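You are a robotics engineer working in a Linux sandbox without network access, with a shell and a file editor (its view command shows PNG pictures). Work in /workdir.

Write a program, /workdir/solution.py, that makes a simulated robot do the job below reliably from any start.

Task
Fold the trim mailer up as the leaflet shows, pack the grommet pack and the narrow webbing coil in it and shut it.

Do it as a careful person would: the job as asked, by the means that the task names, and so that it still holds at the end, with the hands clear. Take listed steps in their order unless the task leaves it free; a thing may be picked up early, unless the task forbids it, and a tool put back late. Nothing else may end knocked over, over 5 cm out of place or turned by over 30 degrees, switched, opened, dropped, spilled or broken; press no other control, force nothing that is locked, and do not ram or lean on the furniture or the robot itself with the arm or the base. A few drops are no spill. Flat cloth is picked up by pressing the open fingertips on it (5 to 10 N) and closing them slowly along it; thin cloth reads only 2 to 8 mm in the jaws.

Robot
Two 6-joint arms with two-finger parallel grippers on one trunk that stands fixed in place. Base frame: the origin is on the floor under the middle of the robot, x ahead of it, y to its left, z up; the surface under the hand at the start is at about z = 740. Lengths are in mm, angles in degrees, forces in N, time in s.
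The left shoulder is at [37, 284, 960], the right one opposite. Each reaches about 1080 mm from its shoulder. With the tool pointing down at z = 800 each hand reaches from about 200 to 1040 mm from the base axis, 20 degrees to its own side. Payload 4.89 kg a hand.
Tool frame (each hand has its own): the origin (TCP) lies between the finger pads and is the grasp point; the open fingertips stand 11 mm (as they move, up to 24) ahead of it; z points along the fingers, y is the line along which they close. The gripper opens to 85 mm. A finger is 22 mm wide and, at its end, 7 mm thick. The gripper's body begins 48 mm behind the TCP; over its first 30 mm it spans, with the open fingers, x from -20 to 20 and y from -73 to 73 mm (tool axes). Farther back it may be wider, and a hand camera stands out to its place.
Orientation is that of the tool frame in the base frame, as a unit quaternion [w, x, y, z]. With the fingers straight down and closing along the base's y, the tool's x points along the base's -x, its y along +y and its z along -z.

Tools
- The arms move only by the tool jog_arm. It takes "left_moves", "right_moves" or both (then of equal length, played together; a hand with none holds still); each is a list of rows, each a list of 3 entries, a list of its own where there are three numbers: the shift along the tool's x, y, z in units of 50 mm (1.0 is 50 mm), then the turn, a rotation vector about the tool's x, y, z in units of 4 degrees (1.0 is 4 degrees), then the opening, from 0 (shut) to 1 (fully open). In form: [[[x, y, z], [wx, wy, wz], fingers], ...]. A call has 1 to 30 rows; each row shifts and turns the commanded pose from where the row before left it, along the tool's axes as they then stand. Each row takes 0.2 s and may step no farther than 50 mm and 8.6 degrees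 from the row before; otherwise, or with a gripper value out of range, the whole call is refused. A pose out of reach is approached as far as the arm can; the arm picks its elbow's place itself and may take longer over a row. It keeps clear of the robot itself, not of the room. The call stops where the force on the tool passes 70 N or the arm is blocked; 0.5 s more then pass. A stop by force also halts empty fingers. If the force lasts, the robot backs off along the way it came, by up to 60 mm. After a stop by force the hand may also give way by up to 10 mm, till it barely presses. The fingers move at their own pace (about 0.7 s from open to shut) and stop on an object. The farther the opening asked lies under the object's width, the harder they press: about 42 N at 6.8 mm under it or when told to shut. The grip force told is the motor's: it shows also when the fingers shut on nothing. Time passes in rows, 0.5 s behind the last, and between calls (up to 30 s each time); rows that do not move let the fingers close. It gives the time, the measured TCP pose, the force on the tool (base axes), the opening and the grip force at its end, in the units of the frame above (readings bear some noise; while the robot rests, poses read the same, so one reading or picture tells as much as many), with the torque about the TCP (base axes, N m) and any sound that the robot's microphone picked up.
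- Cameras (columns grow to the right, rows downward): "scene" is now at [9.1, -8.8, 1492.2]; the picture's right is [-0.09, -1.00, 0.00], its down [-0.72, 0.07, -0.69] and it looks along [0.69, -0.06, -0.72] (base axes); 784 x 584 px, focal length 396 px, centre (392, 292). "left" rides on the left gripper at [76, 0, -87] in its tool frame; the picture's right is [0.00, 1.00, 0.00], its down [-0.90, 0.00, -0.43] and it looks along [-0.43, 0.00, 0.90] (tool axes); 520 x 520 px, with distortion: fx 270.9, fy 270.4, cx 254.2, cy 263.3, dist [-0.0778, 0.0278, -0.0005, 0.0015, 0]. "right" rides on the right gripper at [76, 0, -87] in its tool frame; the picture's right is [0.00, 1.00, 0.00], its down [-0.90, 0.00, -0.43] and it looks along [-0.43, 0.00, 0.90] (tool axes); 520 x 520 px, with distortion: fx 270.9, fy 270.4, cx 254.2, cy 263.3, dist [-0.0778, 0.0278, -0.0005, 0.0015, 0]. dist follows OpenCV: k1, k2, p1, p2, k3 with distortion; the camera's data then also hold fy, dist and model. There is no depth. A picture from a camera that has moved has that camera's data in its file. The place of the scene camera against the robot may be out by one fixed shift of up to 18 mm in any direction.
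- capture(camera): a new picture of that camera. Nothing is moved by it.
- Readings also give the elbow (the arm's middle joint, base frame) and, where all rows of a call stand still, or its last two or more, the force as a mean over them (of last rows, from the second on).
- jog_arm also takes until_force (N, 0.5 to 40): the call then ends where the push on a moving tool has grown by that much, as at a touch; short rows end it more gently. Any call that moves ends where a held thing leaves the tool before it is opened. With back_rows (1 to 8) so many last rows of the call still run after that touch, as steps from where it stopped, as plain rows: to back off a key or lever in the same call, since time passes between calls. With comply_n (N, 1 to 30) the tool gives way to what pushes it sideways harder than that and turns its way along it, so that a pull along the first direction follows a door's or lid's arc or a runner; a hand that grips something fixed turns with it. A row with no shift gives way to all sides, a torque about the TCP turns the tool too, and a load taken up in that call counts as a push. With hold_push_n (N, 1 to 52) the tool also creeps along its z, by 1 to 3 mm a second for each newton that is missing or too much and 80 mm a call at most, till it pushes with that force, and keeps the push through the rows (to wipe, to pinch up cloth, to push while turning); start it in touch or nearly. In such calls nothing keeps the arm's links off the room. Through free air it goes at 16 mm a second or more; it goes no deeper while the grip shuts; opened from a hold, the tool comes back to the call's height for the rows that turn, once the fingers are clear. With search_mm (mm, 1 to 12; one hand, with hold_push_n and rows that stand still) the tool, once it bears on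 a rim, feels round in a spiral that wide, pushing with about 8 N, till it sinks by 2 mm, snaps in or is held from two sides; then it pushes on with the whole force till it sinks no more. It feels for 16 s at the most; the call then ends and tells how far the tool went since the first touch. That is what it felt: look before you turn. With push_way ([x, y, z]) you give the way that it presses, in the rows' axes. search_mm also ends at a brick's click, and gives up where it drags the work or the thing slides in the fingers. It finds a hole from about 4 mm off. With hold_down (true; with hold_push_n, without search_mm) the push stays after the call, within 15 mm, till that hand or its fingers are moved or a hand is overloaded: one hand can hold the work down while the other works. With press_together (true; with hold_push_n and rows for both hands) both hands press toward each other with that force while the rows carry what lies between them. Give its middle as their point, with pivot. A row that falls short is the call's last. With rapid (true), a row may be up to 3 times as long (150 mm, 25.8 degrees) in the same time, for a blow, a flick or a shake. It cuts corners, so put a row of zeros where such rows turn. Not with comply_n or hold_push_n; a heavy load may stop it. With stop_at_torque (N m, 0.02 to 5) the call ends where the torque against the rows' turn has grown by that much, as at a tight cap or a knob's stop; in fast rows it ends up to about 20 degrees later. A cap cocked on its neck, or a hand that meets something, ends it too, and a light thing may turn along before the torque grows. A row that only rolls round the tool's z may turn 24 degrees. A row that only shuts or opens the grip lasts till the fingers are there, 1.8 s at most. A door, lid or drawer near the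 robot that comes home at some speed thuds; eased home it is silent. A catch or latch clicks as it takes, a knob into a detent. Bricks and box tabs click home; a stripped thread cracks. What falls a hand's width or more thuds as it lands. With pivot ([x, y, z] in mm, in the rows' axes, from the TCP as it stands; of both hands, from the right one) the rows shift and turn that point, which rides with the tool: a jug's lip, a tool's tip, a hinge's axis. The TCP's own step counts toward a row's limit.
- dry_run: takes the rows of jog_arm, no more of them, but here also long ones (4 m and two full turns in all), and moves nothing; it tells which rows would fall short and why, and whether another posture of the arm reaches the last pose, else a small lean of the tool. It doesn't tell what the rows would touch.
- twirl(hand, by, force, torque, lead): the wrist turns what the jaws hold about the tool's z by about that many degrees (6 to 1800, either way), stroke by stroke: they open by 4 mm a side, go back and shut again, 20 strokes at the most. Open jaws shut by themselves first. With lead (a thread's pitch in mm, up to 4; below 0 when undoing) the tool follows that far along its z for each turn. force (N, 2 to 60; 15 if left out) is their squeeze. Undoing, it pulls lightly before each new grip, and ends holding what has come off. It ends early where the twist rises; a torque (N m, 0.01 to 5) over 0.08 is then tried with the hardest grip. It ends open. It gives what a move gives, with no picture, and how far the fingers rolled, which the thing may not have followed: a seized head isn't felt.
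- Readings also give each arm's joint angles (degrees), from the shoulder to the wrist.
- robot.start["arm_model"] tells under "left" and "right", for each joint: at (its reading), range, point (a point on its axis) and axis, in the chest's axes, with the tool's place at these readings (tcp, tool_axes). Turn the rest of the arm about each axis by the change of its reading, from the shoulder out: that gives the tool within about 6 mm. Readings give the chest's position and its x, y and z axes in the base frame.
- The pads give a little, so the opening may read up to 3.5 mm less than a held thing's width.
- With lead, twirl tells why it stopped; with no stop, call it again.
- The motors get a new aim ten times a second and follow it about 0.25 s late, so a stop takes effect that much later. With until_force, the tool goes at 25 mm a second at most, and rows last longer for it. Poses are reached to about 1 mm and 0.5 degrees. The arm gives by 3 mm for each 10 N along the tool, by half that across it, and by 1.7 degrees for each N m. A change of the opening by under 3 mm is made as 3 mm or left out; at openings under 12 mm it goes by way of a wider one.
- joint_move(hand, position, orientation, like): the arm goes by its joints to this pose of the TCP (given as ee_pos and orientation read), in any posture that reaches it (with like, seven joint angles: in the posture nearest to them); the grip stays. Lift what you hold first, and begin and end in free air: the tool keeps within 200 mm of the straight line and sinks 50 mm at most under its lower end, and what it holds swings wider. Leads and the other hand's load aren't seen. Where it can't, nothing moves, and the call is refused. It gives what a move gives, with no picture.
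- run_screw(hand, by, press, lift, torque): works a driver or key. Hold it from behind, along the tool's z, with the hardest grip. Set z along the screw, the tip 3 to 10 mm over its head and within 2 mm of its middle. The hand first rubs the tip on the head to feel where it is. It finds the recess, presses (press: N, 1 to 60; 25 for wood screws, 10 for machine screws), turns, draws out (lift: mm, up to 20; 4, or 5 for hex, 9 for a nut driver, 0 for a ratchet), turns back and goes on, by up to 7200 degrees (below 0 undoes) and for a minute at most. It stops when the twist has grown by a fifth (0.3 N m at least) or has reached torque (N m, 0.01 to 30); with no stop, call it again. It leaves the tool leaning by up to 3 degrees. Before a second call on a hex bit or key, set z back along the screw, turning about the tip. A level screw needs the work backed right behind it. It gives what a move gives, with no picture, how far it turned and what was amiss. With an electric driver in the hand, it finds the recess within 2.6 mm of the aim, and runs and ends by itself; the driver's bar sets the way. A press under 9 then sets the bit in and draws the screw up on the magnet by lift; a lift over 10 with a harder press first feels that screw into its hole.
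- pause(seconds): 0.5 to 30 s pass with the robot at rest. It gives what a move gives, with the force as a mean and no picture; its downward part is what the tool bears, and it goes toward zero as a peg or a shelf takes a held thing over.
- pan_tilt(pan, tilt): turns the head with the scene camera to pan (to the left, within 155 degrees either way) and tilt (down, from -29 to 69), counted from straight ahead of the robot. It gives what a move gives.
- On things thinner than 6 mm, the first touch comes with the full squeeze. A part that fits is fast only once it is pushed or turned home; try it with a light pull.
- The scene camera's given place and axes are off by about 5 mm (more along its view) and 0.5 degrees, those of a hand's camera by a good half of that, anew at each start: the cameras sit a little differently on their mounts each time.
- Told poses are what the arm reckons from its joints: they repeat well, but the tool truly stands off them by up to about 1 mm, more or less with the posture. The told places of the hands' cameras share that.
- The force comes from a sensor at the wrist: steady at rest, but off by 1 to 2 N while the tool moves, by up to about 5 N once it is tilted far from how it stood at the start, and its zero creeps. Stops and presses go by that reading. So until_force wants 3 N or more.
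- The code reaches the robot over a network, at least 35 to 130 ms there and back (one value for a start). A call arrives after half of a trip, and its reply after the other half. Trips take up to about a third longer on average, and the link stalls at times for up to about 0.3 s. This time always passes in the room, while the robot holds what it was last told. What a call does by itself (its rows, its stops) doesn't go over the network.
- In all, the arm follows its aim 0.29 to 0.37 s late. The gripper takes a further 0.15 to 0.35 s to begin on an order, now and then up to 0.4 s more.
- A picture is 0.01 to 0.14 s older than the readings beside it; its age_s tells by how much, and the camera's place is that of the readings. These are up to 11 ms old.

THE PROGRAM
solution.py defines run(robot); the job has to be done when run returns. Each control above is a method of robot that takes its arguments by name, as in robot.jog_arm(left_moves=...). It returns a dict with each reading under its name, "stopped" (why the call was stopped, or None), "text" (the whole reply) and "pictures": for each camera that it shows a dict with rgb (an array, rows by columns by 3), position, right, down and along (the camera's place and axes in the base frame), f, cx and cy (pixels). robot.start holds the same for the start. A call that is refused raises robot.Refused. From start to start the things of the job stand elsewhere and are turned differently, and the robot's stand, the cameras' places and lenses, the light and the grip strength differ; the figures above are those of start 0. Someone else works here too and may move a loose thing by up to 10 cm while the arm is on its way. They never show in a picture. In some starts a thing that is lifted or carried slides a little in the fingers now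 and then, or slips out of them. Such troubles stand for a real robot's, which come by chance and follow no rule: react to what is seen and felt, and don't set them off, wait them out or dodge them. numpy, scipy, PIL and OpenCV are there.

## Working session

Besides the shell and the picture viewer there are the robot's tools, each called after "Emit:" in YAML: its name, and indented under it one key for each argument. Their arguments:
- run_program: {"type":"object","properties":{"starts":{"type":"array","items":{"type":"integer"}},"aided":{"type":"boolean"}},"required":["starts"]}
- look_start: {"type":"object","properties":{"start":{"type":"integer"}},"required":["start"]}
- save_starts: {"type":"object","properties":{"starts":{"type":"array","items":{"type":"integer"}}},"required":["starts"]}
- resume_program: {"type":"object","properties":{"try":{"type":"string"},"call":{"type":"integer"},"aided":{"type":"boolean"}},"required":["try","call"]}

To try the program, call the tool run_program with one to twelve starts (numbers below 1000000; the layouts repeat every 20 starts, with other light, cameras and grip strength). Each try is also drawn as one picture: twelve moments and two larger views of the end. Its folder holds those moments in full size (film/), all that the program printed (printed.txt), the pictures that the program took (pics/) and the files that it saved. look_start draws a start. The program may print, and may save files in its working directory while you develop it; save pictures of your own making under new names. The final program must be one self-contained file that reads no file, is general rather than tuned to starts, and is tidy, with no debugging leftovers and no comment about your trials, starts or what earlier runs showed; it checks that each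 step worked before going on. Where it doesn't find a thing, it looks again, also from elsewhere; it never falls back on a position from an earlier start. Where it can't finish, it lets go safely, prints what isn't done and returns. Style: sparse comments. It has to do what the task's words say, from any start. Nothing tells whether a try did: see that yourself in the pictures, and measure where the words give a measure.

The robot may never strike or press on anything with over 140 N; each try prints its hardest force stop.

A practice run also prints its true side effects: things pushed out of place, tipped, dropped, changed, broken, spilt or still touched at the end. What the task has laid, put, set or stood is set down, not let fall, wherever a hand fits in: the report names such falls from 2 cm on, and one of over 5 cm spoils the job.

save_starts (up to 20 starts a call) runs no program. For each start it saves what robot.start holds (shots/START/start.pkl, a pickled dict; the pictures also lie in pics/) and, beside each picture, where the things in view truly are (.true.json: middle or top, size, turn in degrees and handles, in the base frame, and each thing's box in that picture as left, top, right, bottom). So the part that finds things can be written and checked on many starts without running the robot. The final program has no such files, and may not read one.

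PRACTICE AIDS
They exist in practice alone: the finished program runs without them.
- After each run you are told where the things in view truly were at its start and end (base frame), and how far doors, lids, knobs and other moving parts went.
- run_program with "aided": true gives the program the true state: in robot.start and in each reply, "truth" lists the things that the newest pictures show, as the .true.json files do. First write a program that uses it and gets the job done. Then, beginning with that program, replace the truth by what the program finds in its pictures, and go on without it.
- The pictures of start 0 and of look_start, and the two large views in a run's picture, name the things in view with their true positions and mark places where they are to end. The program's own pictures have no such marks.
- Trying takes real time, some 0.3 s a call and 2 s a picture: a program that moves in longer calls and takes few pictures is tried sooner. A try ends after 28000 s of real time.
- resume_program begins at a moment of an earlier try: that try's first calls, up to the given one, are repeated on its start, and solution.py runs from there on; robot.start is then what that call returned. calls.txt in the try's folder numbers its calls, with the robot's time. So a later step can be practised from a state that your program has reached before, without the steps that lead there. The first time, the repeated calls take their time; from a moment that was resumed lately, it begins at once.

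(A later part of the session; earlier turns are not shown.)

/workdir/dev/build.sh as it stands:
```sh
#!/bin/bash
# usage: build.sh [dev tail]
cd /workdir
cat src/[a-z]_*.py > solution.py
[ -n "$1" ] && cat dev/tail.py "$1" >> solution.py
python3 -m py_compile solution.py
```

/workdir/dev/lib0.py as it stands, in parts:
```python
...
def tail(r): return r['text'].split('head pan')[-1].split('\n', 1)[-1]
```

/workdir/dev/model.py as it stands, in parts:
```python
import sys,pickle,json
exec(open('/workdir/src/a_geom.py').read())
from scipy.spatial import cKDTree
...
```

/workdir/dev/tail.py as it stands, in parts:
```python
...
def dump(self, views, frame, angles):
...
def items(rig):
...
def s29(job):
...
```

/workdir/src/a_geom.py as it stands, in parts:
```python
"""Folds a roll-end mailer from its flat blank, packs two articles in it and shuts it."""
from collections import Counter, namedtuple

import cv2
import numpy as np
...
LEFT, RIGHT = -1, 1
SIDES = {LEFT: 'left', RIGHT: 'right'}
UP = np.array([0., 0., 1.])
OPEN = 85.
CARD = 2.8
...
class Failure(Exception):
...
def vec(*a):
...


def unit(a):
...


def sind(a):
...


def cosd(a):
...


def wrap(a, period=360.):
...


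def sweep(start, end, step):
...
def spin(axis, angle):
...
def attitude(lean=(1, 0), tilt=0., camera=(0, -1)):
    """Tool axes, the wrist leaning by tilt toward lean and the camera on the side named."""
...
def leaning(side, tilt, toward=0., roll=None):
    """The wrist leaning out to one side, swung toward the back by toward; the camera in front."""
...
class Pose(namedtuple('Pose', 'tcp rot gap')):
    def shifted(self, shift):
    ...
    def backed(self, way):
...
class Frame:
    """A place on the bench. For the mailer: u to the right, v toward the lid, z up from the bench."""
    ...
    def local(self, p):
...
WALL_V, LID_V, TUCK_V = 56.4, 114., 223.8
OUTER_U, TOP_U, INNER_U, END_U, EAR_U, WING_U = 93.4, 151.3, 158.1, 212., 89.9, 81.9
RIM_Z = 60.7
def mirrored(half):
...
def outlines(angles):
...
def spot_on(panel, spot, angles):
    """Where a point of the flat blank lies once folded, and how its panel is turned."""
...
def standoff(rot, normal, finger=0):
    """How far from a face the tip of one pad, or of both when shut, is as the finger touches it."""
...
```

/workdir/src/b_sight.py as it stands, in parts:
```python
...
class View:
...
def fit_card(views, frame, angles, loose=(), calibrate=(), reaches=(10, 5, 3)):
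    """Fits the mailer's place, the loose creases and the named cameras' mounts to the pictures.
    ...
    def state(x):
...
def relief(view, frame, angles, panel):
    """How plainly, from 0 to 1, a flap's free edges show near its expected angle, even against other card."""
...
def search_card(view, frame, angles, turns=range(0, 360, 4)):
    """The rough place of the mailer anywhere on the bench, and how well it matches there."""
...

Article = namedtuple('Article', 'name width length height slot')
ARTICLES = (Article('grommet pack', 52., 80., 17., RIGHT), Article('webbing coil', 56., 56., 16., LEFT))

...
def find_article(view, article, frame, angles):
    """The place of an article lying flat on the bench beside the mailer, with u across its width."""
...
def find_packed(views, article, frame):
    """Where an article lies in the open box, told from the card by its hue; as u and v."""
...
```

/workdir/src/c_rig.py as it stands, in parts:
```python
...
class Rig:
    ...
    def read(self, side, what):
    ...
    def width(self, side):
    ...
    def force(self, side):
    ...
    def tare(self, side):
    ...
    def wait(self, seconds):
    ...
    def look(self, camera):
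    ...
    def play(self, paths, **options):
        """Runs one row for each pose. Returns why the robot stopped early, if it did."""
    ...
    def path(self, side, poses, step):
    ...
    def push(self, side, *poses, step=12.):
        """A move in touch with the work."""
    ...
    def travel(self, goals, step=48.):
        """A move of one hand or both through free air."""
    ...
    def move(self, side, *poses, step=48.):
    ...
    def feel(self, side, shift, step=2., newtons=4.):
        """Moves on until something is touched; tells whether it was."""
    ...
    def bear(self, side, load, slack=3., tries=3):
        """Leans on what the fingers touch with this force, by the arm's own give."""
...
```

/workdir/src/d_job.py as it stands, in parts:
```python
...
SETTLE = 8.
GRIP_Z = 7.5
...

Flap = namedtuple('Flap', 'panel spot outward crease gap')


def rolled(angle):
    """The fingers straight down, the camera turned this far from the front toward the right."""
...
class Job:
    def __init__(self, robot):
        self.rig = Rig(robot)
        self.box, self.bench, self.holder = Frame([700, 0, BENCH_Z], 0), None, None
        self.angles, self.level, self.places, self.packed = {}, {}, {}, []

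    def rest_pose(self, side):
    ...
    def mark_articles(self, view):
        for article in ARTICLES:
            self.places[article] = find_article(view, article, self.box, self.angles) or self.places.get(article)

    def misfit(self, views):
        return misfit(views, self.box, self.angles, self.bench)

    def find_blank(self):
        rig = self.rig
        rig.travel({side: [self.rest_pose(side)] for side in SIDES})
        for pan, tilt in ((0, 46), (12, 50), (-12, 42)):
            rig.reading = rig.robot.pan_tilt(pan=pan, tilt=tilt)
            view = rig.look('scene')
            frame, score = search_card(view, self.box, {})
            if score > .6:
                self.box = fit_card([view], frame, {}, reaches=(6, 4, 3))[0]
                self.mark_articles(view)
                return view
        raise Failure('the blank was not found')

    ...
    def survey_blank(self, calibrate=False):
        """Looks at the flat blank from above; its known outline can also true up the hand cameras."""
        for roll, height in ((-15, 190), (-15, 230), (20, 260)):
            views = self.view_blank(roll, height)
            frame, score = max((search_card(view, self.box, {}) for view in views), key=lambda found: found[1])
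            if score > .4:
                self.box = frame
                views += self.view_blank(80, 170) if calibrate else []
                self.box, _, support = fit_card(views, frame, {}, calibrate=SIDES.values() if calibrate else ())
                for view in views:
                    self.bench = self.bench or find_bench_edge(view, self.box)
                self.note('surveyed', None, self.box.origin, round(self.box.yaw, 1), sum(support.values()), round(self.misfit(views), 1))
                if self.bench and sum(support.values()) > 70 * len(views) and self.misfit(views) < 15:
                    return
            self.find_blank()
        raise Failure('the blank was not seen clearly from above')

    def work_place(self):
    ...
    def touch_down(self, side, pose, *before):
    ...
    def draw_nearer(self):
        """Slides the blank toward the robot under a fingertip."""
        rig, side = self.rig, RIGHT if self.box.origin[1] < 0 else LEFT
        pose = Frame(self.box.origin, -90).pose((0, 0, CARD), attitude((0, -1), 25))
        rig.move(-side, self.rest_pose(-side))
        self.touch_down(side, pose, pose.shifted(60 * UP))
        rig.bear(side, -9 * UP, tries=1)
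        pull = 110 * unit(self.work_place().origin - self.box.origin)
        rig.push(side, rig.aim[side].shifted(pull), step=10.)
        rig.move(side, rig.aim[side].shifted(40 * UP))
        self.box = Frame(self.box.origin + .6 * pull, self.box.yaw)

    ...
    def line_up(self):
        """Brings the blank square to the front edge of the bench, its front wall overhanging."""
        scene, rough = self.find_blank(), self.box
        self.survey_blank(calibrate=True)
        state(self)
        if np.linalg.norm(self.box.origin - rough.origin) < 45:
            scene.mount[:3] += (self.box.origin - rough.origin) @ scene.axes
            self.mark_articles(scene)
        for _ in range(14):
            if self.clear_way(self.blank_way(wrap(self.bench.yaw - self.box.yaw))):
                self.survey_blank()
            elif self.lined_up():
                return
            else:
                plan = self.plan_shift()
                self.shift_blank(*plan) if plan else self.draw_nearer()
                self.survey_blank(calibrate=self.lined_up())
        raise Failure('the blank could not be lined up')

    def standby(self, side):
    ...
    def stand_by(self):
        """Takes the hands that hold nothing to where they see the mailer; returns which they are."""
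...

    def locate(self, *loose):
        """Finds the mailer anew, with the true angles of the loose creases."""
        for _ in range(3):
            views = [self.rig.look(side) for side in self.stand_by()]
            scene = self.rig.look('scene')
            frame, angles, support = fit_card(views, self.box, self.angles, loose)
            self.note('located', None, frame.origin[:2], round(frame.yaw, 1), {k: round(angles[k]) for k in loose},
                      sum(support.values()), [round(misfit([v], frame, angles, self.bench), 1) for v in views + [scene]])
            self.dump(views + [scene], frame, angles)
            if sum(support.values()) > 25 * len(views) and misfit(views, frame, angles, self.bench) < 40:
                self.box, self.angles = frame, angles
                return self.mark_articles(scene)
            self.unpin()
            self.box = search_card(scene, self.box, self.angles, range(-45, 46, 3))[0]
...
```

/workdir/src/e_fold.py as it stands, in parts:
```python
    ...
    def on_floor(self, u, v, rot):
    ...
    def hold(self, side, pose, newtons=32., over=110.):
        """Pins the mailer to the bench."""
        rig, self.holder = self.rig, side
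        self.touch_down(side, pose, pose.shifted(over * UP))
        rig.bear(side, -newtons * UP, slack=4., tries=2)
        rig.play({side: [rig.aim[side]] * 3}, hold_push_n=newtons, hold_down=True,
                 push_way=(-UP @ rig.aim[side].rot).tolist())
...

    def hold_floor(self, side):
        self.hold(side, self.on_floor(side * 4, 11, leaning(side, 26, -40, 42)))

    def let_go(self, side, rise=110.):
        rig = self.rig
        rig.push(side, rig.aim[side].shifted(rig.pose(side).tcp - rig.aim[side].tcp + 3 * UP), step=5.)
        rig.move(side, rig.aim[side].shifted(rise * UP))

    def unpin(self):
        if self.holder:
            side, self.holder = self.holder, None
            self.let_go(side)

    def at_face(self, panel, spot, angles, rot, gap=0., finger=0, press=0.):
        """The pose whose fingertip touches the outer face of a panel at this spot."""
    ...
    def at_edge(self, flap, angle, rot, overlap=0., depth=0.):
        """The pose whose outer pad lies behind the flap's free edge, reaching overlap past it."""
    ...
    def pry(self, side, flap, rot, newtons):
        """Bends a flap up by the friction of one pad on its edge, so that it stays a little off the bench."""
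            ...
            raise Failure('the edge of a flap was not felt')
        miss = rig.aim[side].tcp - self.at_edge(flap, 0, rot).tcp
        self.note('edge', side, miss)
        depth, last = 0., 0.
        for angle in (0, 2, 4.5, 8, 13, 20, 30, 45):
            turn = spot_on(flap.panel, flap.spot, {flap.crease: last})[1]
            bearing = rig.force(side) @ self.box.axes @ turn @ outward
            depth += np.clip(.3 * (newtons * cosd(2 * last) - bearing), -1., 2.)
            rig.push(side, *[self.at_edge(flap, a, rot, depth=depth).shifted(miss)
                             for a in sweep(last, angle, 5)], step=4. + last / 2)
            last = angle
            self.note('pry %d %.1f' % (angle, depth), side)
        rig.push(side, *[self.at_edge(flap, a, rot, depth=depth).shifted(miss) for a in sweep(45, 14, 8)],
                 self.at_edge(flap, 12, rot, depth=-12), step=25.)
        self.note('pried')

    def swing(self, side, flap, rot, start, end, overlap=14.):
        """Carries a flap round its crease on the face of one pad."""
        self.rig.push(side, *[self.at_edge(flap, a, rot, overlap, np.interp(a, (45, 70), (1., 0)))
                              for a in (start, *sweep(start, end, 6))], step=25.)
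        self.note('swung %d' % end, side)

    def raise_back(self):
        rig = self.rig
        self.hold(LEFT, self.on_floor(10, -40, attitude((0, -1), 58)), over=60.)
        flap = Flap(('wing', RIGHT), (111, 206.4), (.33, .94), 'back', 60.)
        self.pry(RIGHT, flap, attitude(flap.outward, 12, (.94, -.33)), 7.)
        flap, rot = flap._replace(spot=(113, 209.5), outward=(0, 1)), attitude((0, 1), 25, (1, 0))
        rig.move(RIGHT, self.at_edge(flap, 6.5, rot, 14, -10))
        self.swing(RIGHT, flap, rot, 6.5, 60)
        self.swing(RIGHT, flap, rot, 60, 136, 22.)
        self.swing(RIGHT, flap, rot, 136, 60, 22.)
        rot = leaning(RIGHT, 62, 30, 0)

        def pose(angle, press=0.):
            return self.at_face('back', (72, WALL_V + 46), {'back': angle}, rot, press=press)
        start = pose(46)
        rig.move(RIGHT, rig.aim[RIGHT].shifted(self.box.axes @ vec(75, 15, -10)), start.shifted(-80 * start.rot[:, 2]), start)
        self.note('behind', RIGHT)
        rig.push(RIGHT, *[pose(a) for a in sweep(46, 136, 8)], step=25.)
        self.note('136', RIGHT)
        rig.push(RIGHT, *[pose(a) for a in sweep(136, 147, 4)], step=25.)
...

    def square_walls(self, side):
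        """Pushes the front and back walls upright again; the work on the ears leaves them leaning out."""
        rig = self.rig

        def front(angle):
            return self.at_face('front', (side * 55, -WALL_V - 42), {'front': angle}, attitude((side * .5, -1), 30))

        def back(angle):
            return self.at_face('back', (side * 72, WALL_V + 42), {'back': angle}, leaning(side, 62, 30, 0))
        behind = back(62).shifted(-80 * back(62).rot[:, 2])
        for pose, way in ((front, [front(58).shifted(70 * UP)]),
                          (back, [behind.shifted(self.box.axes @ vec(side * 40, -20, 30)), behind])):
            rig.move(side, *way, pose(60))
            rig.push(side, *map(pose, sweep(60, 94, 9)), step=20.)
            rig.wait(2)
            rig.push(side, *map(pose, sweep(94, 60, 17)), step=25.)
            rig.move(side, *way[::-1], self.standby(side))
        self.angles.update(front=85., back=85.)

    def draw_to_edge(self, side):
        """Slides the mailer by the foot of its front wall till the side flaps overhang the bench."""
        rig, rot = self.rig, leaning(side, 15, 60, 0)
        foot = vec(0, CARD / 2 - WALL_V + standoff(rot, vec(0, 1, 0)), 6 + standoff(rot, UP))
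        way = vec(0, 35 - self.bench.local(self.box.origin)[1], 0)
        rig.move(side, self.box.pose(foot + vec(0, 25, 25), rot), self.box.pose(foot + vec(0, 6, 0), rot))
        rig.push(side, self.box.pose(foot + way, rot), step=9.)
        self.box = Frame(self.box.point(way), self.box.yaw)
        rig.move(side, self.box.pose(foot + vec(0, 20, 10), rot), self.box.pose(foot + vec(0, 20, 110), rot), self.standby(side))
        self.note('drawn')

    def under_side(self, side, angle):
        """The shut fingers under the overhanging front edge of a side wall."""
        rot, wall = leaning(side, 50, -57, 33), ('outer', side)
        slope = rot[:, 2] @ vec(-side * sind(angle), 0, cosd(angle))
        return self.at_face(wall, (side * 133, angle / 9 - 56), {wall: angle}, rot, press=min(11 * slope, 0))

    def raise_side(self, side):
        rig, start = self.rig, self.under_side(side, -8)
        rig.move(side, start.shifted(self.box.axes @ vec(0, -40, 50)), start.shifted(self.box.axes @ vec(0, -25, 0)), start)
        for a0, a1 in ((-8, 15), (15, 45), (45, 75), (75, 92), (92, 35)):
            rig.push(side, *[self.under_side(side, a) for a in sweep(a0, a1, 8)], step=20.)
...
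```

```bash
cd /workdir && python3 - <<'E'
def sub(path, old, new, count=1):
    s = open(path).read()
    assert old in s, (path, old[:60])
    open(path, 'w').write(s.replace(old, new, count))
p = 'src/d_job.py'
sub(p, '''        self.angles, self.level, self.places, self.packed = {}, {}, {}, []
''', '''        self.angles, self.level, self.views = {}, {}, {}
        self.places, self.packed = dict.fromkeys(ARTICLES), {}
''')
sub(p, '''        for article in ARTICLES:
            self.places[article] = find_article(view, article, self.box, self.angles) or self.places.get(article)

    def misfit(self, views):
        return misfit(views, self.box, self.angles, self.bench)
''', '''        for article, place in self.places.items():
            self.places[article] = find_article(view, article, self.box, self.angles) or place

    def misfit(self, views, frame=None, angles=None):
        others = [place for place in self.places.values() if place]
        return max(misfit(view, frame or self.box, angles or self.angles, self.bench, others) for view in views)

    def depth(self, u=0., v=0.):
        """How far in from the front edge of the bench a point of the mailer is."""
        return self.bench.local(self.box.point((u, v, 0)))[1]
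''')
sub(p, '''        pull = 110 * unit(self.work_place().origin - self.box.origin)
''', '''        way = self.work_place().origin - self.box.origin
        pull = unit(way) * min(1.5 * np.linalg.norm(way), 110)
''')
sub(p, '''        state(self)
''', '''        self.state()
''')
s = open(p).read()
s = s[:s.index('    def locate(self')] + '''    def withdraw(self):
        """Sets down or lets go of what the hands hold and backs them away, from any pose."""
        rig = self.rig
        for side in sorted(SIDES, key=lambda side: side == self.holder):
            rig.aim[side] = rig.pose(side)
            if rig.read(side, 'gripper_force') > 5 and rig.width(side) > 2:
                if rig.width(side) > 40:
                    rig.feel(side, -150 * UP, step=5., newtons=6.)
                rig.grip(side, min(rig.width(side) + 16, OPEN))
            back = rig.aim[side].backed(90)
            if rig.aim[side].tcp[2] < self.box.origin[2] + 260 and abs(self.box.local(back.tcp)[0]) < 420:
                rig.play({side: rig.path(side, [back, back.shifted(60 * UP)], 30.)})
        self.holder = None

    def fit(self, views, frame, angles, loose=()):
        hinged = ['lid'] if ('outer', LEFT) in angles else ['front', 'back', 'lid']
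        loose = {*loose, *(name for name in hinged if name in angles)} - ({'lid'} if angles.get('lid', 0) > 75 else set())
        frame, angles, support = fit_card(views, frame, angles, sorted(loose, key=str))
        seen = sum(support.values()) > 25 * len(views)
        self.note('fit', None, frame.origin[:2], round(frame.yaw, 1), {k: round(angles[k]) for k in loose}, sum(support.values()), [round(self.misfit([v], frame, angles), 1) for v in views])
        return self.misfit(views, frame, angles) if seen else np.inf, frame, angles

    def locate(self, goal=None):
        """Finds the mailer anew, and how far the creases named in goal have come toward it."""
        goal = goal or {}
        shapes = [{**self.angles, **{name: share * angle + (1 - share) * self.angles.get(name, 0.)
                                     for name, angle in goal.items()}} for share in np.linspace(1, 0, 8 if goal else 1)]
        for tolerance in (7, 12, 25):
            self.views = {side: self.rig.look(side) for side in self.stand_by()}
            views, scene = list(self.views.values()), self.rig.look('scene')
            best = self.fit(views, self.box, shapes[0])
            self.dump(views + [scene], *best[1:])
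            if best[0] > 7:
                places = [search_card(scene, self.box, shape, range(-45, 46, 3))[0] for shape in (shapes[0], shapes[-1])]
                for frame in [self.box, *places]:
                    shape = min(shapes, key=lambda angles: self.misfit(views, frame, angles))
                    other = self.fit(views, frame, shape, () if shape is shapes[0] else goal)
                    best = other if other[0] < .7 * best[0] - 1 else best
            if best[0] < tolerance:
                _, self.box, self.angles = best
                return self.mark_articles(scene)
            self.unpin()
        raise Failure('the mailer was not seen in a shape that it could have')
'''
open(p, 'w').write(s)

p = 'src/e_fold.py'
sub(p, '''        rig, self.holder = self.rig, side
        self.touch_down(side, pose, pose.shifted(over * UP))
''', '''        rig = self.rig
        self.unpin()
        rig.move(side, pose.shifted(over * UP))
        self.note('hover', None, round(self.misfit([rig.look(side)]), 1))
        self.touch_down(side, pose)
        self.holder = side
''')
sub(p, '''        self.hold(side, self.on_floor(side * 4, 11, leaning(side, 26, -40, 42)))

    def let_go(self, side, rise=110.):
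        rig = self.rig
        rig.push(side, rig.aim[side].shifted(rig.pose(side).tcp - rig.aim[side].tcp + 3 * UP), step=5.)
        rig.move(side, rig.aim[side].shifted(rise * UP))

    def unpin(self):
        if self.holder:
            side, self.holder = self.holder, None
            self.let_go(side)
''', '''        if self.holder != side:
            self.hold(side, self.on_floor(side * 4, 11, leaning(side, 26, -40, 42)))

    def let_go(self, side, rise):
        rig = self.rig
        rig.push(side, rig.aim[side]._replace(tcp=rig.pose(side).tcp + 3 * UP), step=5.)
        rig.move(side, rig.aim[side].shifted(rise * UP), self.standby(side))

    def unpin(self, rise=110.):
        if self.holder:
            side, self.holder = self.holder, None
            self.let_go(side, rise)
''')
s = open(p).read()
a, b = s.index("        miss = rig.aim[side].tcp"), s.index("    def square_walls")
s = s[:a] + '''        miss = rig.aim[side].tcp - self.at_edge(flap, 0, rot).tcp
        self.note('edge', side, miss)
        depth, last = 0., 0.
        for angle in (0, 2, 4.5, 8, 13, 20, 30, 45):
            turn = spot_on(flap.panel, flap.spot, {flap.crease: last})[1]
            bearing = rig.force(side) @ self.box.axes @ turn @ outward
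            if 5 < last < 25 and bearing < 1.5:
                raise Failure('the flap slipped off the pad')
            depth += np.clip(.3 * (newtons * cosd(2 * last) - bearing), -1., 2.)
            rig.push(side, *[self.at_edge(flap, a, rot, depth=depth).shifted(miss)
                             for a in sweep(last, angle, 5)], step=4. + last / 2)
            last = angle
            self.note('pry %d %.1f %.1f' % (angle, depth, bearing), side)
        rig.push(side, *[self.at_edge(flap, a, rot, depth=depth).shifted(miss) for a in sweep(45, 14, 8)],
                 self.at_edge(flap, 12, rot, depth=-12), step=25.)
        self.note('pried')

    def swing(self, side, flap, rot, start, end, overlap=14.):
        """Carries a flap round its crease on the face of one pad."""
        self.rig.push(side, *[self.at_edge(flap, a, rot, overlap, np.interp(a, (45, 70), (1., 0)))
                              for a in (start, *sweep(start, end, 6))], step=25.)
        self.note('swung %d' % end, side)

    def lift_back(self):
        """Swings the back wall over by the edge of a wing, which leaves room for the fingers behind it."""
        rig, angle = self.rig, max(self.angles.get('back', 0.) - 4, 6.5)
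        flap, rot = Flap(('wing', RIGHT), (113, 209.5), (0, 1), 'back', 60.), attitude((0, 1), 25, (1, 0))
        start = self.at_edge(flap, angle, rot, 14, -10)
        if angle < 10:
            self.angles = {}
            corner = flap._replace(spot=(111, 206.4), outward=(.33, .94))
            self.pry(RIGHT, corner, attitude(corner.outward, 12, (.94, -.33)), 7.)
        else:
            rig.move(RIGHT, start.shifted(self.box.axes @ vec(70, 25, 30)))
        rig.move(RIGHT, start)
        self.swing(RIGHT, flap, rot, angle, 60)
        self.swing(RIGHT, flap, rot, 60, 136, 22.)
        self.swing(RIGHT, flap, rot, 136, 60, 22.)
        rig.move(RIGHT, rig.aim[RIGHT].shifted(self.box.axes @ vec(75, 15, -10)))

    def behind_back(self, side, angle, height):
        return self.at_face('back', (side * 72, WALL_V + height), {'back': angle}, leaning(side, 62, 30, 0))

    def raise_back(self):
        """Card springs back by nearly half, so the wall is held bent far over for a while."""
        rig = self.rig
        self.hold(LEFT, self.on_floor(10, -40, attitude((0, -1), 58)), over=60.)
        if self.angles.get('back', 0.) < 55:
            self.lift_back()

        def pose(angle):
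            return self.behind_back(RIGHT, angle, 46)
        rig.move(RIGHT, pose(46).backed(80), pose(46))
        self.note('behind', RIGHT)
        rig.push(RIGHT, *map(pose, [*sweep(46, 136, 8), *sweep(136, 147, 4)]), step=25.)
        rig.wait(SETTLE)
        self.note('waited', RIGHT)
        rig.push(RIGHT, *map(pose, sweep(147, 70, 10)), step=25.)
        rig.move(RIGHT, rig.aim[RIGHT].backed(100), self.standby(RIGHT))
        self.unpin(60.)

    def raise_front(self):
        if self.depth(35, -113) > -20:
            return self.draw_nearer()
        rig, angle = self.rig, max(self.angles.get('front', 0.) - 15, -4)
        self.hold(LEFT, self.on_floor(-45, 13, leaning(LEFT, 15, -30, 0)))
        flap, rot = Flap('front', (35, -113), (0, -1), 'front', 40.), attitude((0, -1), 35, (1, 0))
        start = self.at_edge(flap, angle, rot, 14, -8)
        rig.move(RIGHT, *[start.shifted(self.box.axes @ way) for way in ((30, -20, 70), (0, -5, 15), (0, 0, 0))])
        self.swing(RIGHT, flap, rot, angle, 136)
        self.swing(RIGHT, flap, rot, 136, 146)
        rig.wait(SETTLE)
        self.note('waited')
        self.swing(RIGHT, flap, rot, 146, 70)
        rig.move(RIGHT, rig.aim[RIGHT].shifted(self.box.axes @ vec(0, -25, 45)))

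    def fold_ear(self, side, wall):
        """Sweeps an ear round with the shut fingertips, far enough for it to stay square."""
        rig, ear, rear = self.rig, (wall + ' ear', side), wall == 'back'
        outward = vec(0, 1 if rear else -1, 0)

        def pose(angle):
            rot = leaning(side, 49, np.interp(angle, (0, 90), (10, -20))) if rear else leaning(side, 21)
            return self.at_face(ear, (side * 129, outward[1] * (WALL_V + 12)), {ear: angle}, rot)
        self.hold_floor(-side)
        start = pose(0).shifted(self.box.axes @ outward * 28)
        rig.move(side, start.backed(80), start)
        rig.push(side, *map(pose, sweep(0, 160, 15)), step=20.)
        rig.wait(3)
        self.note('ear', side)
        rig.push(side, *map(pose, sweep(160, 70, 20)), step=25.)
        rig.move(side, rig.aim[side].shifted(self.box.axes @ vec(side * 40 * rear, -15 * rear, 60)), self.standby(side))

''' + s[b:]
a = s.index("    def square_walls")
s = s[:a] + '''    def square_walls(self, side):
        """Pushes the front and back walls upright again; the work on the ears leaves them leaning out."""
        rig = self.rig

        def front(angle):
            return self.at_face('front', (side * 55, -WALL_V - 42), {'front': angle}, attitude((side * .5, -1), 30))

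        def back(angle):
            return self.behind_back(side, angle, 42)
        self.hold_floor(-side)
        behind = back(62).backed(80)
        for pose, way in ((front, [front(58).shifted(70 * UP)]),
                          (back, [behind.shifted(self.box.axes @ vec(side * 40, -20, 30)), behind])):
            rig.move(side, *way, pose(60))
            rig.push(side, *map(pose, sweep(60, 94, 9)), step=20.)
            rig.wait(2)
            rig.push(side, *map(pose, sweep(94, 60, 17)), step=25.)
            rig.move(side, *way[::-1], self.standby(side))

    def at_brink(self):
        return all(self.depth(side * 133, -WALL_V) < -13 for side in SIDES)

    def draw_to_edge(self, side):
        """Slides the mailer by the foot of its front wall till the side flaps overhang the bench."""
        rig, rot = self.rig, leaning(side, 15, 60, 0)
        slant = self.depth(100) - self.depth(-100)
        foot = vec(np.clip(slant, -20, 20), CARD / 2 - WALL_V + standoff(rot, vec(0, 1, 0)), 6 + standoff(rot, UP))
        way = vec(0, max(35 - abs(slant) / 2, 26) - self.depth(), 0)

        def pose(*shift):
            return self.box.pose(foot + shift, rot)
        self.unpin()
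        rig.move(side, pose(0, 25, 110), pose(0, 25, 25), pose(0, 6, 0))
        rig.push(side, pose(*way), step=9.)
        self.box = Frame(self.box.point(way), self.box.yaw)
        rig.move(side, pose(0, 20, 10), pose(0, 20, 110), self.standby(side))

    def raise_side(self, side):
        """Lifts a side wall by its overhanging front edge and brings the open jaws in behind it."""
        rig, rot, wall = self.rig, leaning(side, 50, -57, 33), ('outer', side)

        def pose(angle):
            slope = rot[:, 2] @ vec(-side * sind(angle), 0, cosd(angle))
            return self.at_face(wall, (side * 133, angle / 9 - 56), {wall: angle}, rot, press=min(11 * slope, 0))
        rig.move(side, *[pose(-8).shifted(self.box.axes @ way) for way in ((0, -40, 50), (0, -25, 0), (0, 0, 0))])
        rig.push(side, *map(pose, sweep(-8, 92, 8)), step=20.)
        self.note('side 92', side)
        rig.push(side, *map(pose, sweep(92, 35, 8)), step=20.)
        start = self.rolling(side, 40, 0).shifted(self.box.axes @ vec(side * 28, 0, 0))
        rig.move(side, rig.aim[side].shifted(self.box.axes @ vec(side * 10, -35, -5)),
                 start.shifted(self.box.axes @ vec(side * 15, -90, 0)), start)
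        rig.push(side, *[self.rolling(side, a, 0) for a in sweep(40, 90, 10)], step=25.)
        rig.push(side, *[self.rolling(side, 90, a) for a in sweep(0, 100, 8)], step=20.)

    def regain_side(self, side):
        """Stands up a side wall that has sprung back half rolled."""
        rot = leaning(side, 45)

        def pose(u, z):
            return self.box.pose((side * u, -5, z), rot, 58., side * np.sign(rot[0, 1]))
        self.rig.move(side, pose(190, 70), pose(170, 30))
        self.rig.push(side, pose(OUTER_U + 5, 34), self.rolling(side, 90, 100), step=15.)

    def rolling(self, side, outer, bend):
        """The inner finger on the inner wall, bent over this far, and the outer one backing the outer wall."""
        top = min(.8 * bend, 94.)
        angles = {('outer', side): outer, ('top', side): top, ('inner', side): bend - top}
        lean = np.interp(bend, (100, 155), (35, 0))
        rot = leaning(side, lean)
        finger = -side * np.sign(rot[0, 1])
        tip = self.box.local(self.at_face(('inner', side), (side * 195, -5), angles, rot, 56., finger).tip(finger))
        gap = 56. if bend < 80 else (OUTER_U + CARD / 2 - side * tip[0]) / cosd(lean)
        return self.box.pose(tip, rot, gap, finger)

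    def astride(self, side, lean, gap, out=0.):
        """The jaws over a rolled side wall, the outer pad against it."""
        rot = leaning(side, lean)
        return self.box.pose((side * (OUTER_U + CARD / 2 + out), -5, 24), rot, gap, side * np.sign(rot[0, 1]))

    def rock(self, side, leans, until):
        for lean in leans:
            if not until():
                self.rig.push(side, self.astride(side, lean, self.rig.width(side))._replace(gap=0.))
                self.note('rock', side, lean, self.rig.width(side), self.rig.clicks)
        self.rig.push(side, self.astride(side, 0, min(self.rig.width(side), 10))._replace(gap=0.))
        return until()

    def pinch_side(self, side):
        """Squeezes the roll flat. Rocking outward eases its tabs over the floor, rocking inward into their slots."""
        rig, clicks = self.rig, self.rig.clicks
        for _ in range(3):
            rig.push(side, self.astride(side, 0, 26), self.astride(side, -3, 23, 1.2))
            rig.push(side, self.astride(side, -3, 21, 1.2)._replace(gap=0.))
            if (self.rock(side, (1, 4, 7), lambda: rig.width(side) < 12)
                    and self.rock(side, (-3, -6, -9, -12), lambda: rig.clicks > clicks)):
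                break
        if not 6 < rig.width(side) < 12:
            raise Failure(f'the {SIDES[side]} wall would not roll flat')

    def fold_side(self, side):
        rig, begun = self.rig, self.angles.get(('top', side), 0.) > 20
        if not (begun or self.at_brink()):
            return self.draw_to_edge(side)
        self.hold_floor(-side)
        self.regain_side(side) if begun else self.raise_side(side)
        self.note('roll 100', side)
        rig.push(side, *[self.rolling(side, 90, a) for a in sweep(100, 150, 4)], step=20.)
        self.note('roll 150', side)
        self.pinch_side(side)
        rig.grip(side, 24)
        top = self.box.pose((side * 88, -5, 63), leaning(side, 0))
        rig.move(side, rig.aim[side].shifted(48 * UP))
        self.touch_down(side, top, top.shifted(10 * UP))
        self.note('top', side)
        rig.bear(side, -30 * UP, tries=4)
        self.note('seated', side, rig.clicks)
        self.let_go(side, 20.)
        self.unpin()
        self.angles.update(front=88., back=88.)

    def slide_back(self, side):
        """Takes the box by a side wall and sets it well onto the bench."""
        rig, grip = self.rig, self.box.pose((side * 90, -5, 35), leaning(side, 0), 10.)._replace(gap=30.)
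        rig.move(side, grip.shifted(45 * UP), grip)
        if not 6 < rig.grip(side, 0) < 13:
            raise Failure('the side wall was not gripped')
        way = self.bench.axes @ vec(0, 95 - self.depth(), 0)
        rig.push(side, rig.aim[side].shifted(way), step=15.)
        self.box = Frame(self.box.origin + way, self.box.yaw)
        rig.grip(side, 30)
        rig.move(side, rig.aim[side].shifted(50 * UP), self.standby(side))
'''
open(p, 'w').write(s)
E
cat > src/f_pack.py <<'E'

    # ------------------------------------------------------------ the articles

    def spot(self, article):
        """Finds an article roughly: from the head, and failing that from the hands."""
        rig = self.rig
        for spread in (0, 450, 260, 380):
            views = []
            if spread:
                self.unpin()
                rig.travel({side: [self.bench.pose((side * spread, 260 - spread / 2, 300),
                                                   leaning(side, 20, -60, 0), OPEN)] for side in SIDES})
                views = [rig.look(side) for side in SIDES]
            for view in [*views, rig.look('scene')]:
                if place := find_article(view, article, self.box, self.angles):
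                    self.places[article] = place
                    return place
        raise Failure(f'the {article.name} was not found')

    def reach_for(self, side, article, place):
        """The grip across an article, and how far it leans; a far one is reached with more lean."""
        home = vec(60, -side * 420, place.origin[2]) - place.origin
        facing = np.degrees(np.arctan2(home[1], home[0])) + 90
        twist = wrap(place.yaw - facing, 180) if article.length > article.width else 0.
        extra = np.interp(np.linalg.norm(home), (860, 980), (0, 15))
        lean = 18 + extra * cosd(twist)
        rot = spin((0, 1, 0), -extra * sind(twist)) @ attitude((0, -1), lean)
        grip = Frame(place.origin, facing + twist).pose((0, 0, GRIP_Z), rot, article.width)
        return grip._replace(gap=OPEN), lean

    def beside(self, side, pose, z):
        """The pose moved out to the way round the mailer's raised lid."""
        u, v, _ = self.box.local(pose.tcp)
        return pose._replace(tcp=self.box.point((side * max(side * u, 280), v, z))) if self.angles else pose

    def pick(self, article):
        """Takes an article up a little; returns the hand and its lean."""
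        rig, place = self.rig, self.places[article] or self.spot(article)
        self.unpin()
        for _ in range(6):
            side = RIGHT if place.origin[1] < 0 else LEFT
            over = self.reach_for(side, article, place)[0].backed(100)
            far = np.linalg.norm(over.tcp - rig.aim[side].tcp) > 150
            rig.move(side, self.beside(side, over, 140) if far else over, over)
            seen = self.places[article] = find_article(rig.look(side), article, self.box, self.angles)
            self.note('over', side, article.name, place.origin, seen and (seen.origin, round(seen.yaw)))
            if not seen:
                rig.move(side, self.beside(side, over.shifted(60 * UP), 170), self.rest_pose(side))
                place = self.spot(article)
                continue
            moved, place = np.linalg.norm(seen.origin - place.origin), seen
            if moved > 25:
                continue
            grip, lean = self.reach_for(side, article, place)
            rig.move(side, grip.backed(45))
            touched = rig.feel(side, grip.tcp - rig.aim[side].tcp, step=5., newtons=6.)
            self.note('down', side, touched)
            if not touched and abs(rig.grip(side, 0) - article.width) < 6:
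                if self.carry(side, article, rig.aim[side].shifted(25 * UP), step=13.):
                    return side, lean
            rig.grip(side, OPEN)
            rig.move(side, rig.aim[side].backed(60))
        raise Failure(f'the {article.name} could not be picked up')

    def carry(self, side, article, *poses, step=35.):
        """Carries an article; tells whether it is still in the fingers."""
        rig = self.rig
        stopped = rig.play({side: rig.path(side, [pose._replace(gap=0.) for pose in poses], step)})
        rig.tare(side)
        self.note('carried', side, rig.width(side))
        if stopped and abs(rig.width(side) - article.width) < 9 and 'left the tool' not in stopped:
            raise Failure(f'the {article.name} met something on its way')
        return not stopped and abs(rig.width(side) - article.width) < 9

    def deliver(self, side, article, *poses):
        """Carries an article along the poses and lowers it at the last until it rests."""
        rig, self.places[article] = self.rig, None
        if not self.carry(side, article, *poses):
            rig.move(side, rig.aim[side].shifted(70 * UP))
            return False
        rig.feel(side, -45 * UP, step=3.)
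        self.note('set', side, rig.width(side))
        rig.grip(side, article.width + 12)
        clear = rig.aim[side].backed(30)
        rig.move(side, clear, clear.shifted(75 * UP))
        return True

    def clear_way(self, way=(), margin=25.):
        """Sets aside an article that lies where the card or the hands will pass."""
        work = self.work_place() if way else self.box
        shapes = [place.point(outline) for place in [work, *way] for outline in outlines({}).values()]
        shapes.append(work.point([(u, v, 0) for u, v in mirrored([(240, -113), (240, 110)])]))

        def room(point):
            return -max(cv2.pointPolygonTest(np.float32(shape[:, :2]), tuple(point[:2]), True) for shape in shapes)
        for article in ARTICLES:
            if room((self.places[article] or self.spot(article)).origin) < article.length / 2 + margin:
                side, lean = self.pick(article)
                others = [place.origin for other, place in self.places.items() if place and other != article]
                spots = [self.bench.point((side * u, v, 0)) for u in (370, 430) for v in (190, 110, 270)]
                spot = Frame(max(spots, key=lambda p: min(
                    90, room(p), *[np.linalg.norm(p - other) - 50 for other in others])), self.bench.yaw)
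                if self.deliver(side, article, spot.pose((0, 0, GRIP_Z + 20), attitude((0, -1), lean), article.width)):
                    self.places[article] = spot
                return True
        return False

    def pack(self, article):
        """Lays an article in the free half of the box, the hand tipped inward so that it clears the wall."""
        rig = self.rig
        side, lean = self.pick(article)
        slot = -np.copysign(1, sum(self.packed.values())) if self.packed else RIGHT
        rot = spin((0, 1, 0), -12 * slot) @ attitude((0, -1), lean)

        def pose(u, z):
            return self.box.pose((u, 4, z), rot, article.width)
        low = rig.aim[side]
        self.deliver(side, article, self.beside(side, low, self.box.local(low.tcp)[2]),
                     low._replace(tcp=pose(side * 230, 35).tcp, rot=self.box.axes @ attitude((0, -1), lean)),
                     pose(side * 170, 100), pose(37 * slot, 100), pose(37 * slot, 42))
        rig.move(side, self.beside(side, rig.aim[side], 150))

    def is_packed(self, article):
        place = find_packed(self.views.values(), article, self.box)
        self.note('packed', None, place)
        if place is not None:
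            self.packed[article], self.places[article] = place[0], None
        return place is not None
E
cat > src/g_shut.py <<'E'

    # ------------------------------------------------------------ shutting

    def on_tuck(self, side, bend=0., gap=0.):
        """The jaws on the tuck flap from its free edge, the flap bent over this far."""
        angles = {**self.angles, 'lid': -bend / 14, 'tuck': bend}
        point, turn = spot_on('tuck', (side * 25, TUCK_V + 16), angles)
        upright = attitude((side, 0), 15, (side, 0))
        return self.box.pose(point, turn @ spin((1, 0, 0), -90) @ upright, 3.)._replace(gap=gap)

    def take_tuck(self, side):
        rig, pose = self.rig, self.on_tuck(side, gap=45.)
        rig.move(side, pose.backed(50).shifted(self.box.axes @ vec(side * 90, -60, 0)), pose.backed(50), pose)
        if not 1.2 < rig.grip(side, 0) < 6:
            raise Failure('the tuck flap was not gripped')
        self.note('tuck taken', side, rig.width(side))

    def leave_tuck(self, side):
        self.rig.grip(side, 45)
        self.rig.move(side, self.rig.aim[side].backed(50))

    def fold_wing(self, side):
        """Sweeps a wing round while the other hand steadies the lid."""
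        rig, wing = self.rig, ('wing', side)

        def pose(angle, press=0.):
            rot = leaning(side, 55, np.interp(angle, (0, 90), (15, -20)))
            return self.at_face(wing, (side * 119, 182), {wing: angle}, rot, press=press)
        self.take_tuck(-side)
        rig.move(side, pose(0, -22).backed(70), pose(0, -22))
        rig.push(side, *map(pose, sweep(0, 162, 15)), step=20.)
        rig.wait(3)
        self.note('wing', side)
        rig.push(side, *map(pose, sweep(162, 70, 20)), step=25.)
        rig.move(side, self.standby(side))
        self.leave_tuck(-side)
        rig.move(-side, rig.aim[-side].shifted(self.box.axes @ vec(-side * 110, -50, 0)), self.standby(-side))

    def bend_tuck(self, side):
        """Creases the tuck flap only so far that it keeps the spring which holds the lid shut."""
        rig = self.rig
        self.take_tuck(side)
        rig.push(side, *[self.on_tuck(side, a) for a in sweep(0, 72, 8)], step=30.)
        rig.wait(4)
        self.note('tuck bent', side)
        rig.push(side, *[self.on_tuck(side, a) for a in sweep(72, 40, 8)], step=30.)
        self.leave_tuck(side)
        self.angles['tuck'] = 39.

    def steering(self, side, lid, tuck):
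        """The front fingertip on the tuck flap's face; with the flap bent right over, the rear one meets the lid."""
        rot = attitude((0, -1), np.interp(lid, (0, 55, 75), (-15, 4, 22)), (side, 0))
        give = np.interp(lid, (0, 40), (0, 5))
        return self.at_face('tuck', (0, TUCK_V + 25), {'lid': lid, 'tuck': tuck}, rot, 39., -np.sign(rot[1, 1]), give)

    def on_lid(self, side, lid):
        """The rear fingertip on the lid, the front one drawing clear as the lid goes down."""
        rot = attitude((0, -1), np.interp(lid, (73, 78, 90), (18, 1, -12)), (side, 0))
        gap = np.interp(lid, (73, 78), (39, 58))
        return self.at_face('lid', (0, TUCK_V - 46), {'lid': lid}, rot, gap, np.sign(rot[1, 1]), 1.)

    def steer_tuck(self, side):
        """Lowers the lid with the tuck flap bent so far over that it enters behind the front wall."""
        rig, lid, rest = self.rig, float(np.clip(self.angles['lid'] - 2, 0, 52)), self.angles['tuck']
        leg = [(lid, rest), *[(a, max(b, rest)) for a, b in ((15, rest + 20), (40, 94)) if a > lid + 8], (55, 118)]
        start = self.steering(side, lid, rest)
        rig.move(side, start.shifted(70 * UP), start.shifted(12 * UP))
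        rig.push(side, *[self.steering(side, a, np.interp(a, *zip(*leg)))
                         for a in np.r_[np.linspace(lid, 55, 19), sweep(55, 74, 3)]], step=8.)
        self.note('steered', side, rig.width(side))
        rig.push(side, *[self.on_lid(side, a) for a in sweep(73, 78, 1)], step=3.)
        self.note('freed', side)

    def shut(self, side):
        """One hand pins the box by the top of a side wall, clear of the wing, and the other works the lid."""
        rig, rot = self.rig, leaning(-side, 58)
        self.hold(-side, self.box.pose((-side * 91, 8, RIM_Z), rot, 26., side * np.sign(rot[0, 1])), 17., 40.)
        if self.angles.get('tuck', 0.) < 20:
            self.bend_tuck(side)
        if self.angles['lid'] < 72:
            self.steer_tuck(side)
        else:
            rig.move(side, self.on_lid(side, 78).shifted(70 * UP), self.on_lid(side, 78).shifted(15 * UP))
        rig.push(side, *[self.on_lid(side, a) for a in sweep(78, 92, 2)], step=5.)
        rig.wait(2)
        self.note('down', side, rig.clicks)
        rig.move(side, rig.aim[side].shifted(60 * UP), self.standby(side))
        self.unpin()

    def is_shut(self):
        if self.angles['lid'] > 75:
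            self.note('lid', None, [round(self.misfit(self.views.values(), angles={**self.angles, 'lid': a}), 1) for a in (90, 88, 83, 76)])
            self.angles['lid'] = min((88., 83., 76.), key=lambda angle: self.misfit(
                self.views.values(), angles={**self.angles, 'lid': angle}) - angle / 10)
        return self.angles['lid'] > 85
E
cat > src/h_run.py <<'E'

    # ------------------------------------------------------------ the whole job

    def stands(self, crease, angle):
        """Whether a crease was seen to keep its angle; ears and wings mostly show against other card."""
        if self.angles[crease] < angle - 13:
            return False
        if crease[0] in ('front ear', 'back ear', 'wing'):
            self.note('relief', None, crease, round(float(relief(self.views[crease[1]], self.box, self.angles, crease)), 2))
            return relief(self.views[crease[1]], self.box, self.angles, crease) > .6
        return True

    def plan(self):
        """The steps in the leaflet's order."""
        def ears(side):
            return [Step(f'fold the {SIDES[side]} {wall} ear', partial(self.fold_ear, side, wall),
                         {(wall + ' ear', side): 90.}) for wall in ('back', 'front')]
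        return [
            Step('line the blank up', self.line_up, {}),
            Step('raise the back wall', self.raise_back, {'back': 83., 'lid': 0.}),
            Step('raise the front wall', self.raise_front, {'front': 83.}),
            *ears(RIGHT),
            Step('draw the mailer to the edge', partial(self.draw_to_edge, LEFT), {}, self.at_brink),
            *ears(LEFT),
            Step('square the walls', partial(self.square_walls, LEFT), {'front': 85., 'back': 85.}),
            *[Step(f'roll the {SIDES[side]} wall', partial(self.fold_side, side),
                   {(name, side): 90. for name in ('outer', 'top', 'inner')}) for side in SIDES],
            Step('set the box back', partial(self.slide_back, RIGHT), {}, lambda: self.depth() > 75),
            *[Step(f'pack the {article.name}', partial(self.pack, article), {}, partial(self.is_packed, article))
              for article in ARTICLES],
            *[Step(f'fold the {SIDES[side]} wing', partial(self.fold_wing, side), {('wing', side): 90.})
              for side in SIDES],
            Step('shut the lid', partial(self.shut, LEFT), {'lid': 90., 'tuck': 90.}, self.is_shut),
        ]

    def perform(self, step):
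        """Does a step, looks at what came of it, and does it again if need be."""
        for _ in range(4):
            try:
                if self.views and ('outer', RIGHT) not in self.angles:
                    while self.clear_way(margin=8.):
                        self.locate()
                step.action()
            except Failure as trouble:
                print(f'Trying to {step.name}: {trouble}.')
                self.withdraw()
                if not self.views:
                    continue
            self.locate(step.goal)
            if step.check() if step.check else all(self.stands(*crease) for crease in step.goal.items()):
                return
        raise Failure(f'four tries to {step.name} were in vain')


def run(robot):
    job = Job(robot)
    steps = job.plan()
    try:
        while steps:
            job.perform(steps[0])
            job.note('DONE ' + steps[0].name)
            steps.pop(0)
    except (Failure, robot.Refused) as trouble:
        print(f'Stopped: {trouble}. Not done: {", ".join(step.name for step in steps)}.')
        job.withdraw()
E
python3 - <<'E'
def sub(path, old, new, count=1):
    s = open(path).read()
    assert old in s, (path, old[:60])
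    open(path, 'w').write(s.replace(old, new, count))
import os; os.chdir('/workdir')
sub('src/a_geom.py', 'import Counter, namedtuple\n', 'import Counter, namedtuple\nfrom functools import partial\n')
sub('src/d_job.py', "Flap = namedtuple('Flap', 'panel spot outward crease gap')\n", "Flap = namedtuple('Flap', 'panel spot outward crease gap')\nStep = namedtuple('Step', 'name action goal check', defaults=[None])\n")
sub('src/b_sight.py', "'name width length height slot'", "'name width length height'")
sub('src/b_sight.py', "17., RIGHT), Article('webbing coil', 56., 56., 16., LEFT))", "17.), Article('webbing coil', 56., 56., 16.))")
sub('src/d_job.py', ", round(self.misfit(views), 1))", ", self.bench and round(self.misfit(views), 1))")
open('dev/tail.py','a').write('''Job.state = state
def resume(job, name):
    steps = job.plan()
    k = [s.name for s in steps].index(name)
    for s in steps[:k]: job.angles.update(s.goal)
    return steps[k:]
def go(job, steps):
    for s in steps:
        job.perform(s); job.note('DONE ' + s.name)
''')
E
cat > dev/e1.py <<'E'

@guarded
def run(job, rig):
    s29(job); side = LEFT; self = job
    steps = resume(job, 'roll the left wall'); job.angles.update(front=85, back=82); job.holder = RIGHT
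    job.mark_articles(rig.look('scene')); print(job.places)
    rig.aim[side] = job.rolling(side, 90, 150); rig.zero[side] = rig.read(side, 'wrist_force') - job.box.axes @ vec(0, -2, 3)
    self.pinch_side(side)
    rig.grip(side, 24)
    top = self.box.pose((side * 88, -5, 63), leaning(side, 0))
    rig.move(side, rig.aim[side].shifted(48 * UP))
    self.touch_down(side, top, top.shifted(10 * UP))
    self.note('top', side)
    rig.bear(side, -30 * UP, tries=4)
    self.note('seated', side, rig.clicks)
    self.let_go(side, 20.)
    self.unpin()
    self.angles.update(front=88., back=88.)
    job.locate(steps[0].goal)
    go(job, steps[1:])
    print(items(rig))
E
dev/build.sh dev/e1.py; grep -n "slot" src/*.py | head
```

```text
src/e_fold.py:238:        """Squeezes the roll flat. Rocking outward eases its tabs over the floor, rocking inward into their slots."""
src/f_pack.py:112:        slot = -np.copysign(1, sum(self.packed.values())) if self.packed else RIGHT
src/f_pack.py:113:        rot = spin((0, 1, 0), -12 * slot) @ attitude((0, -1), lean)
src/f_pack.py:120:                     pose(side * 170, 100), pose(37 * slot, 100), pose(37 * slot, 42))
```

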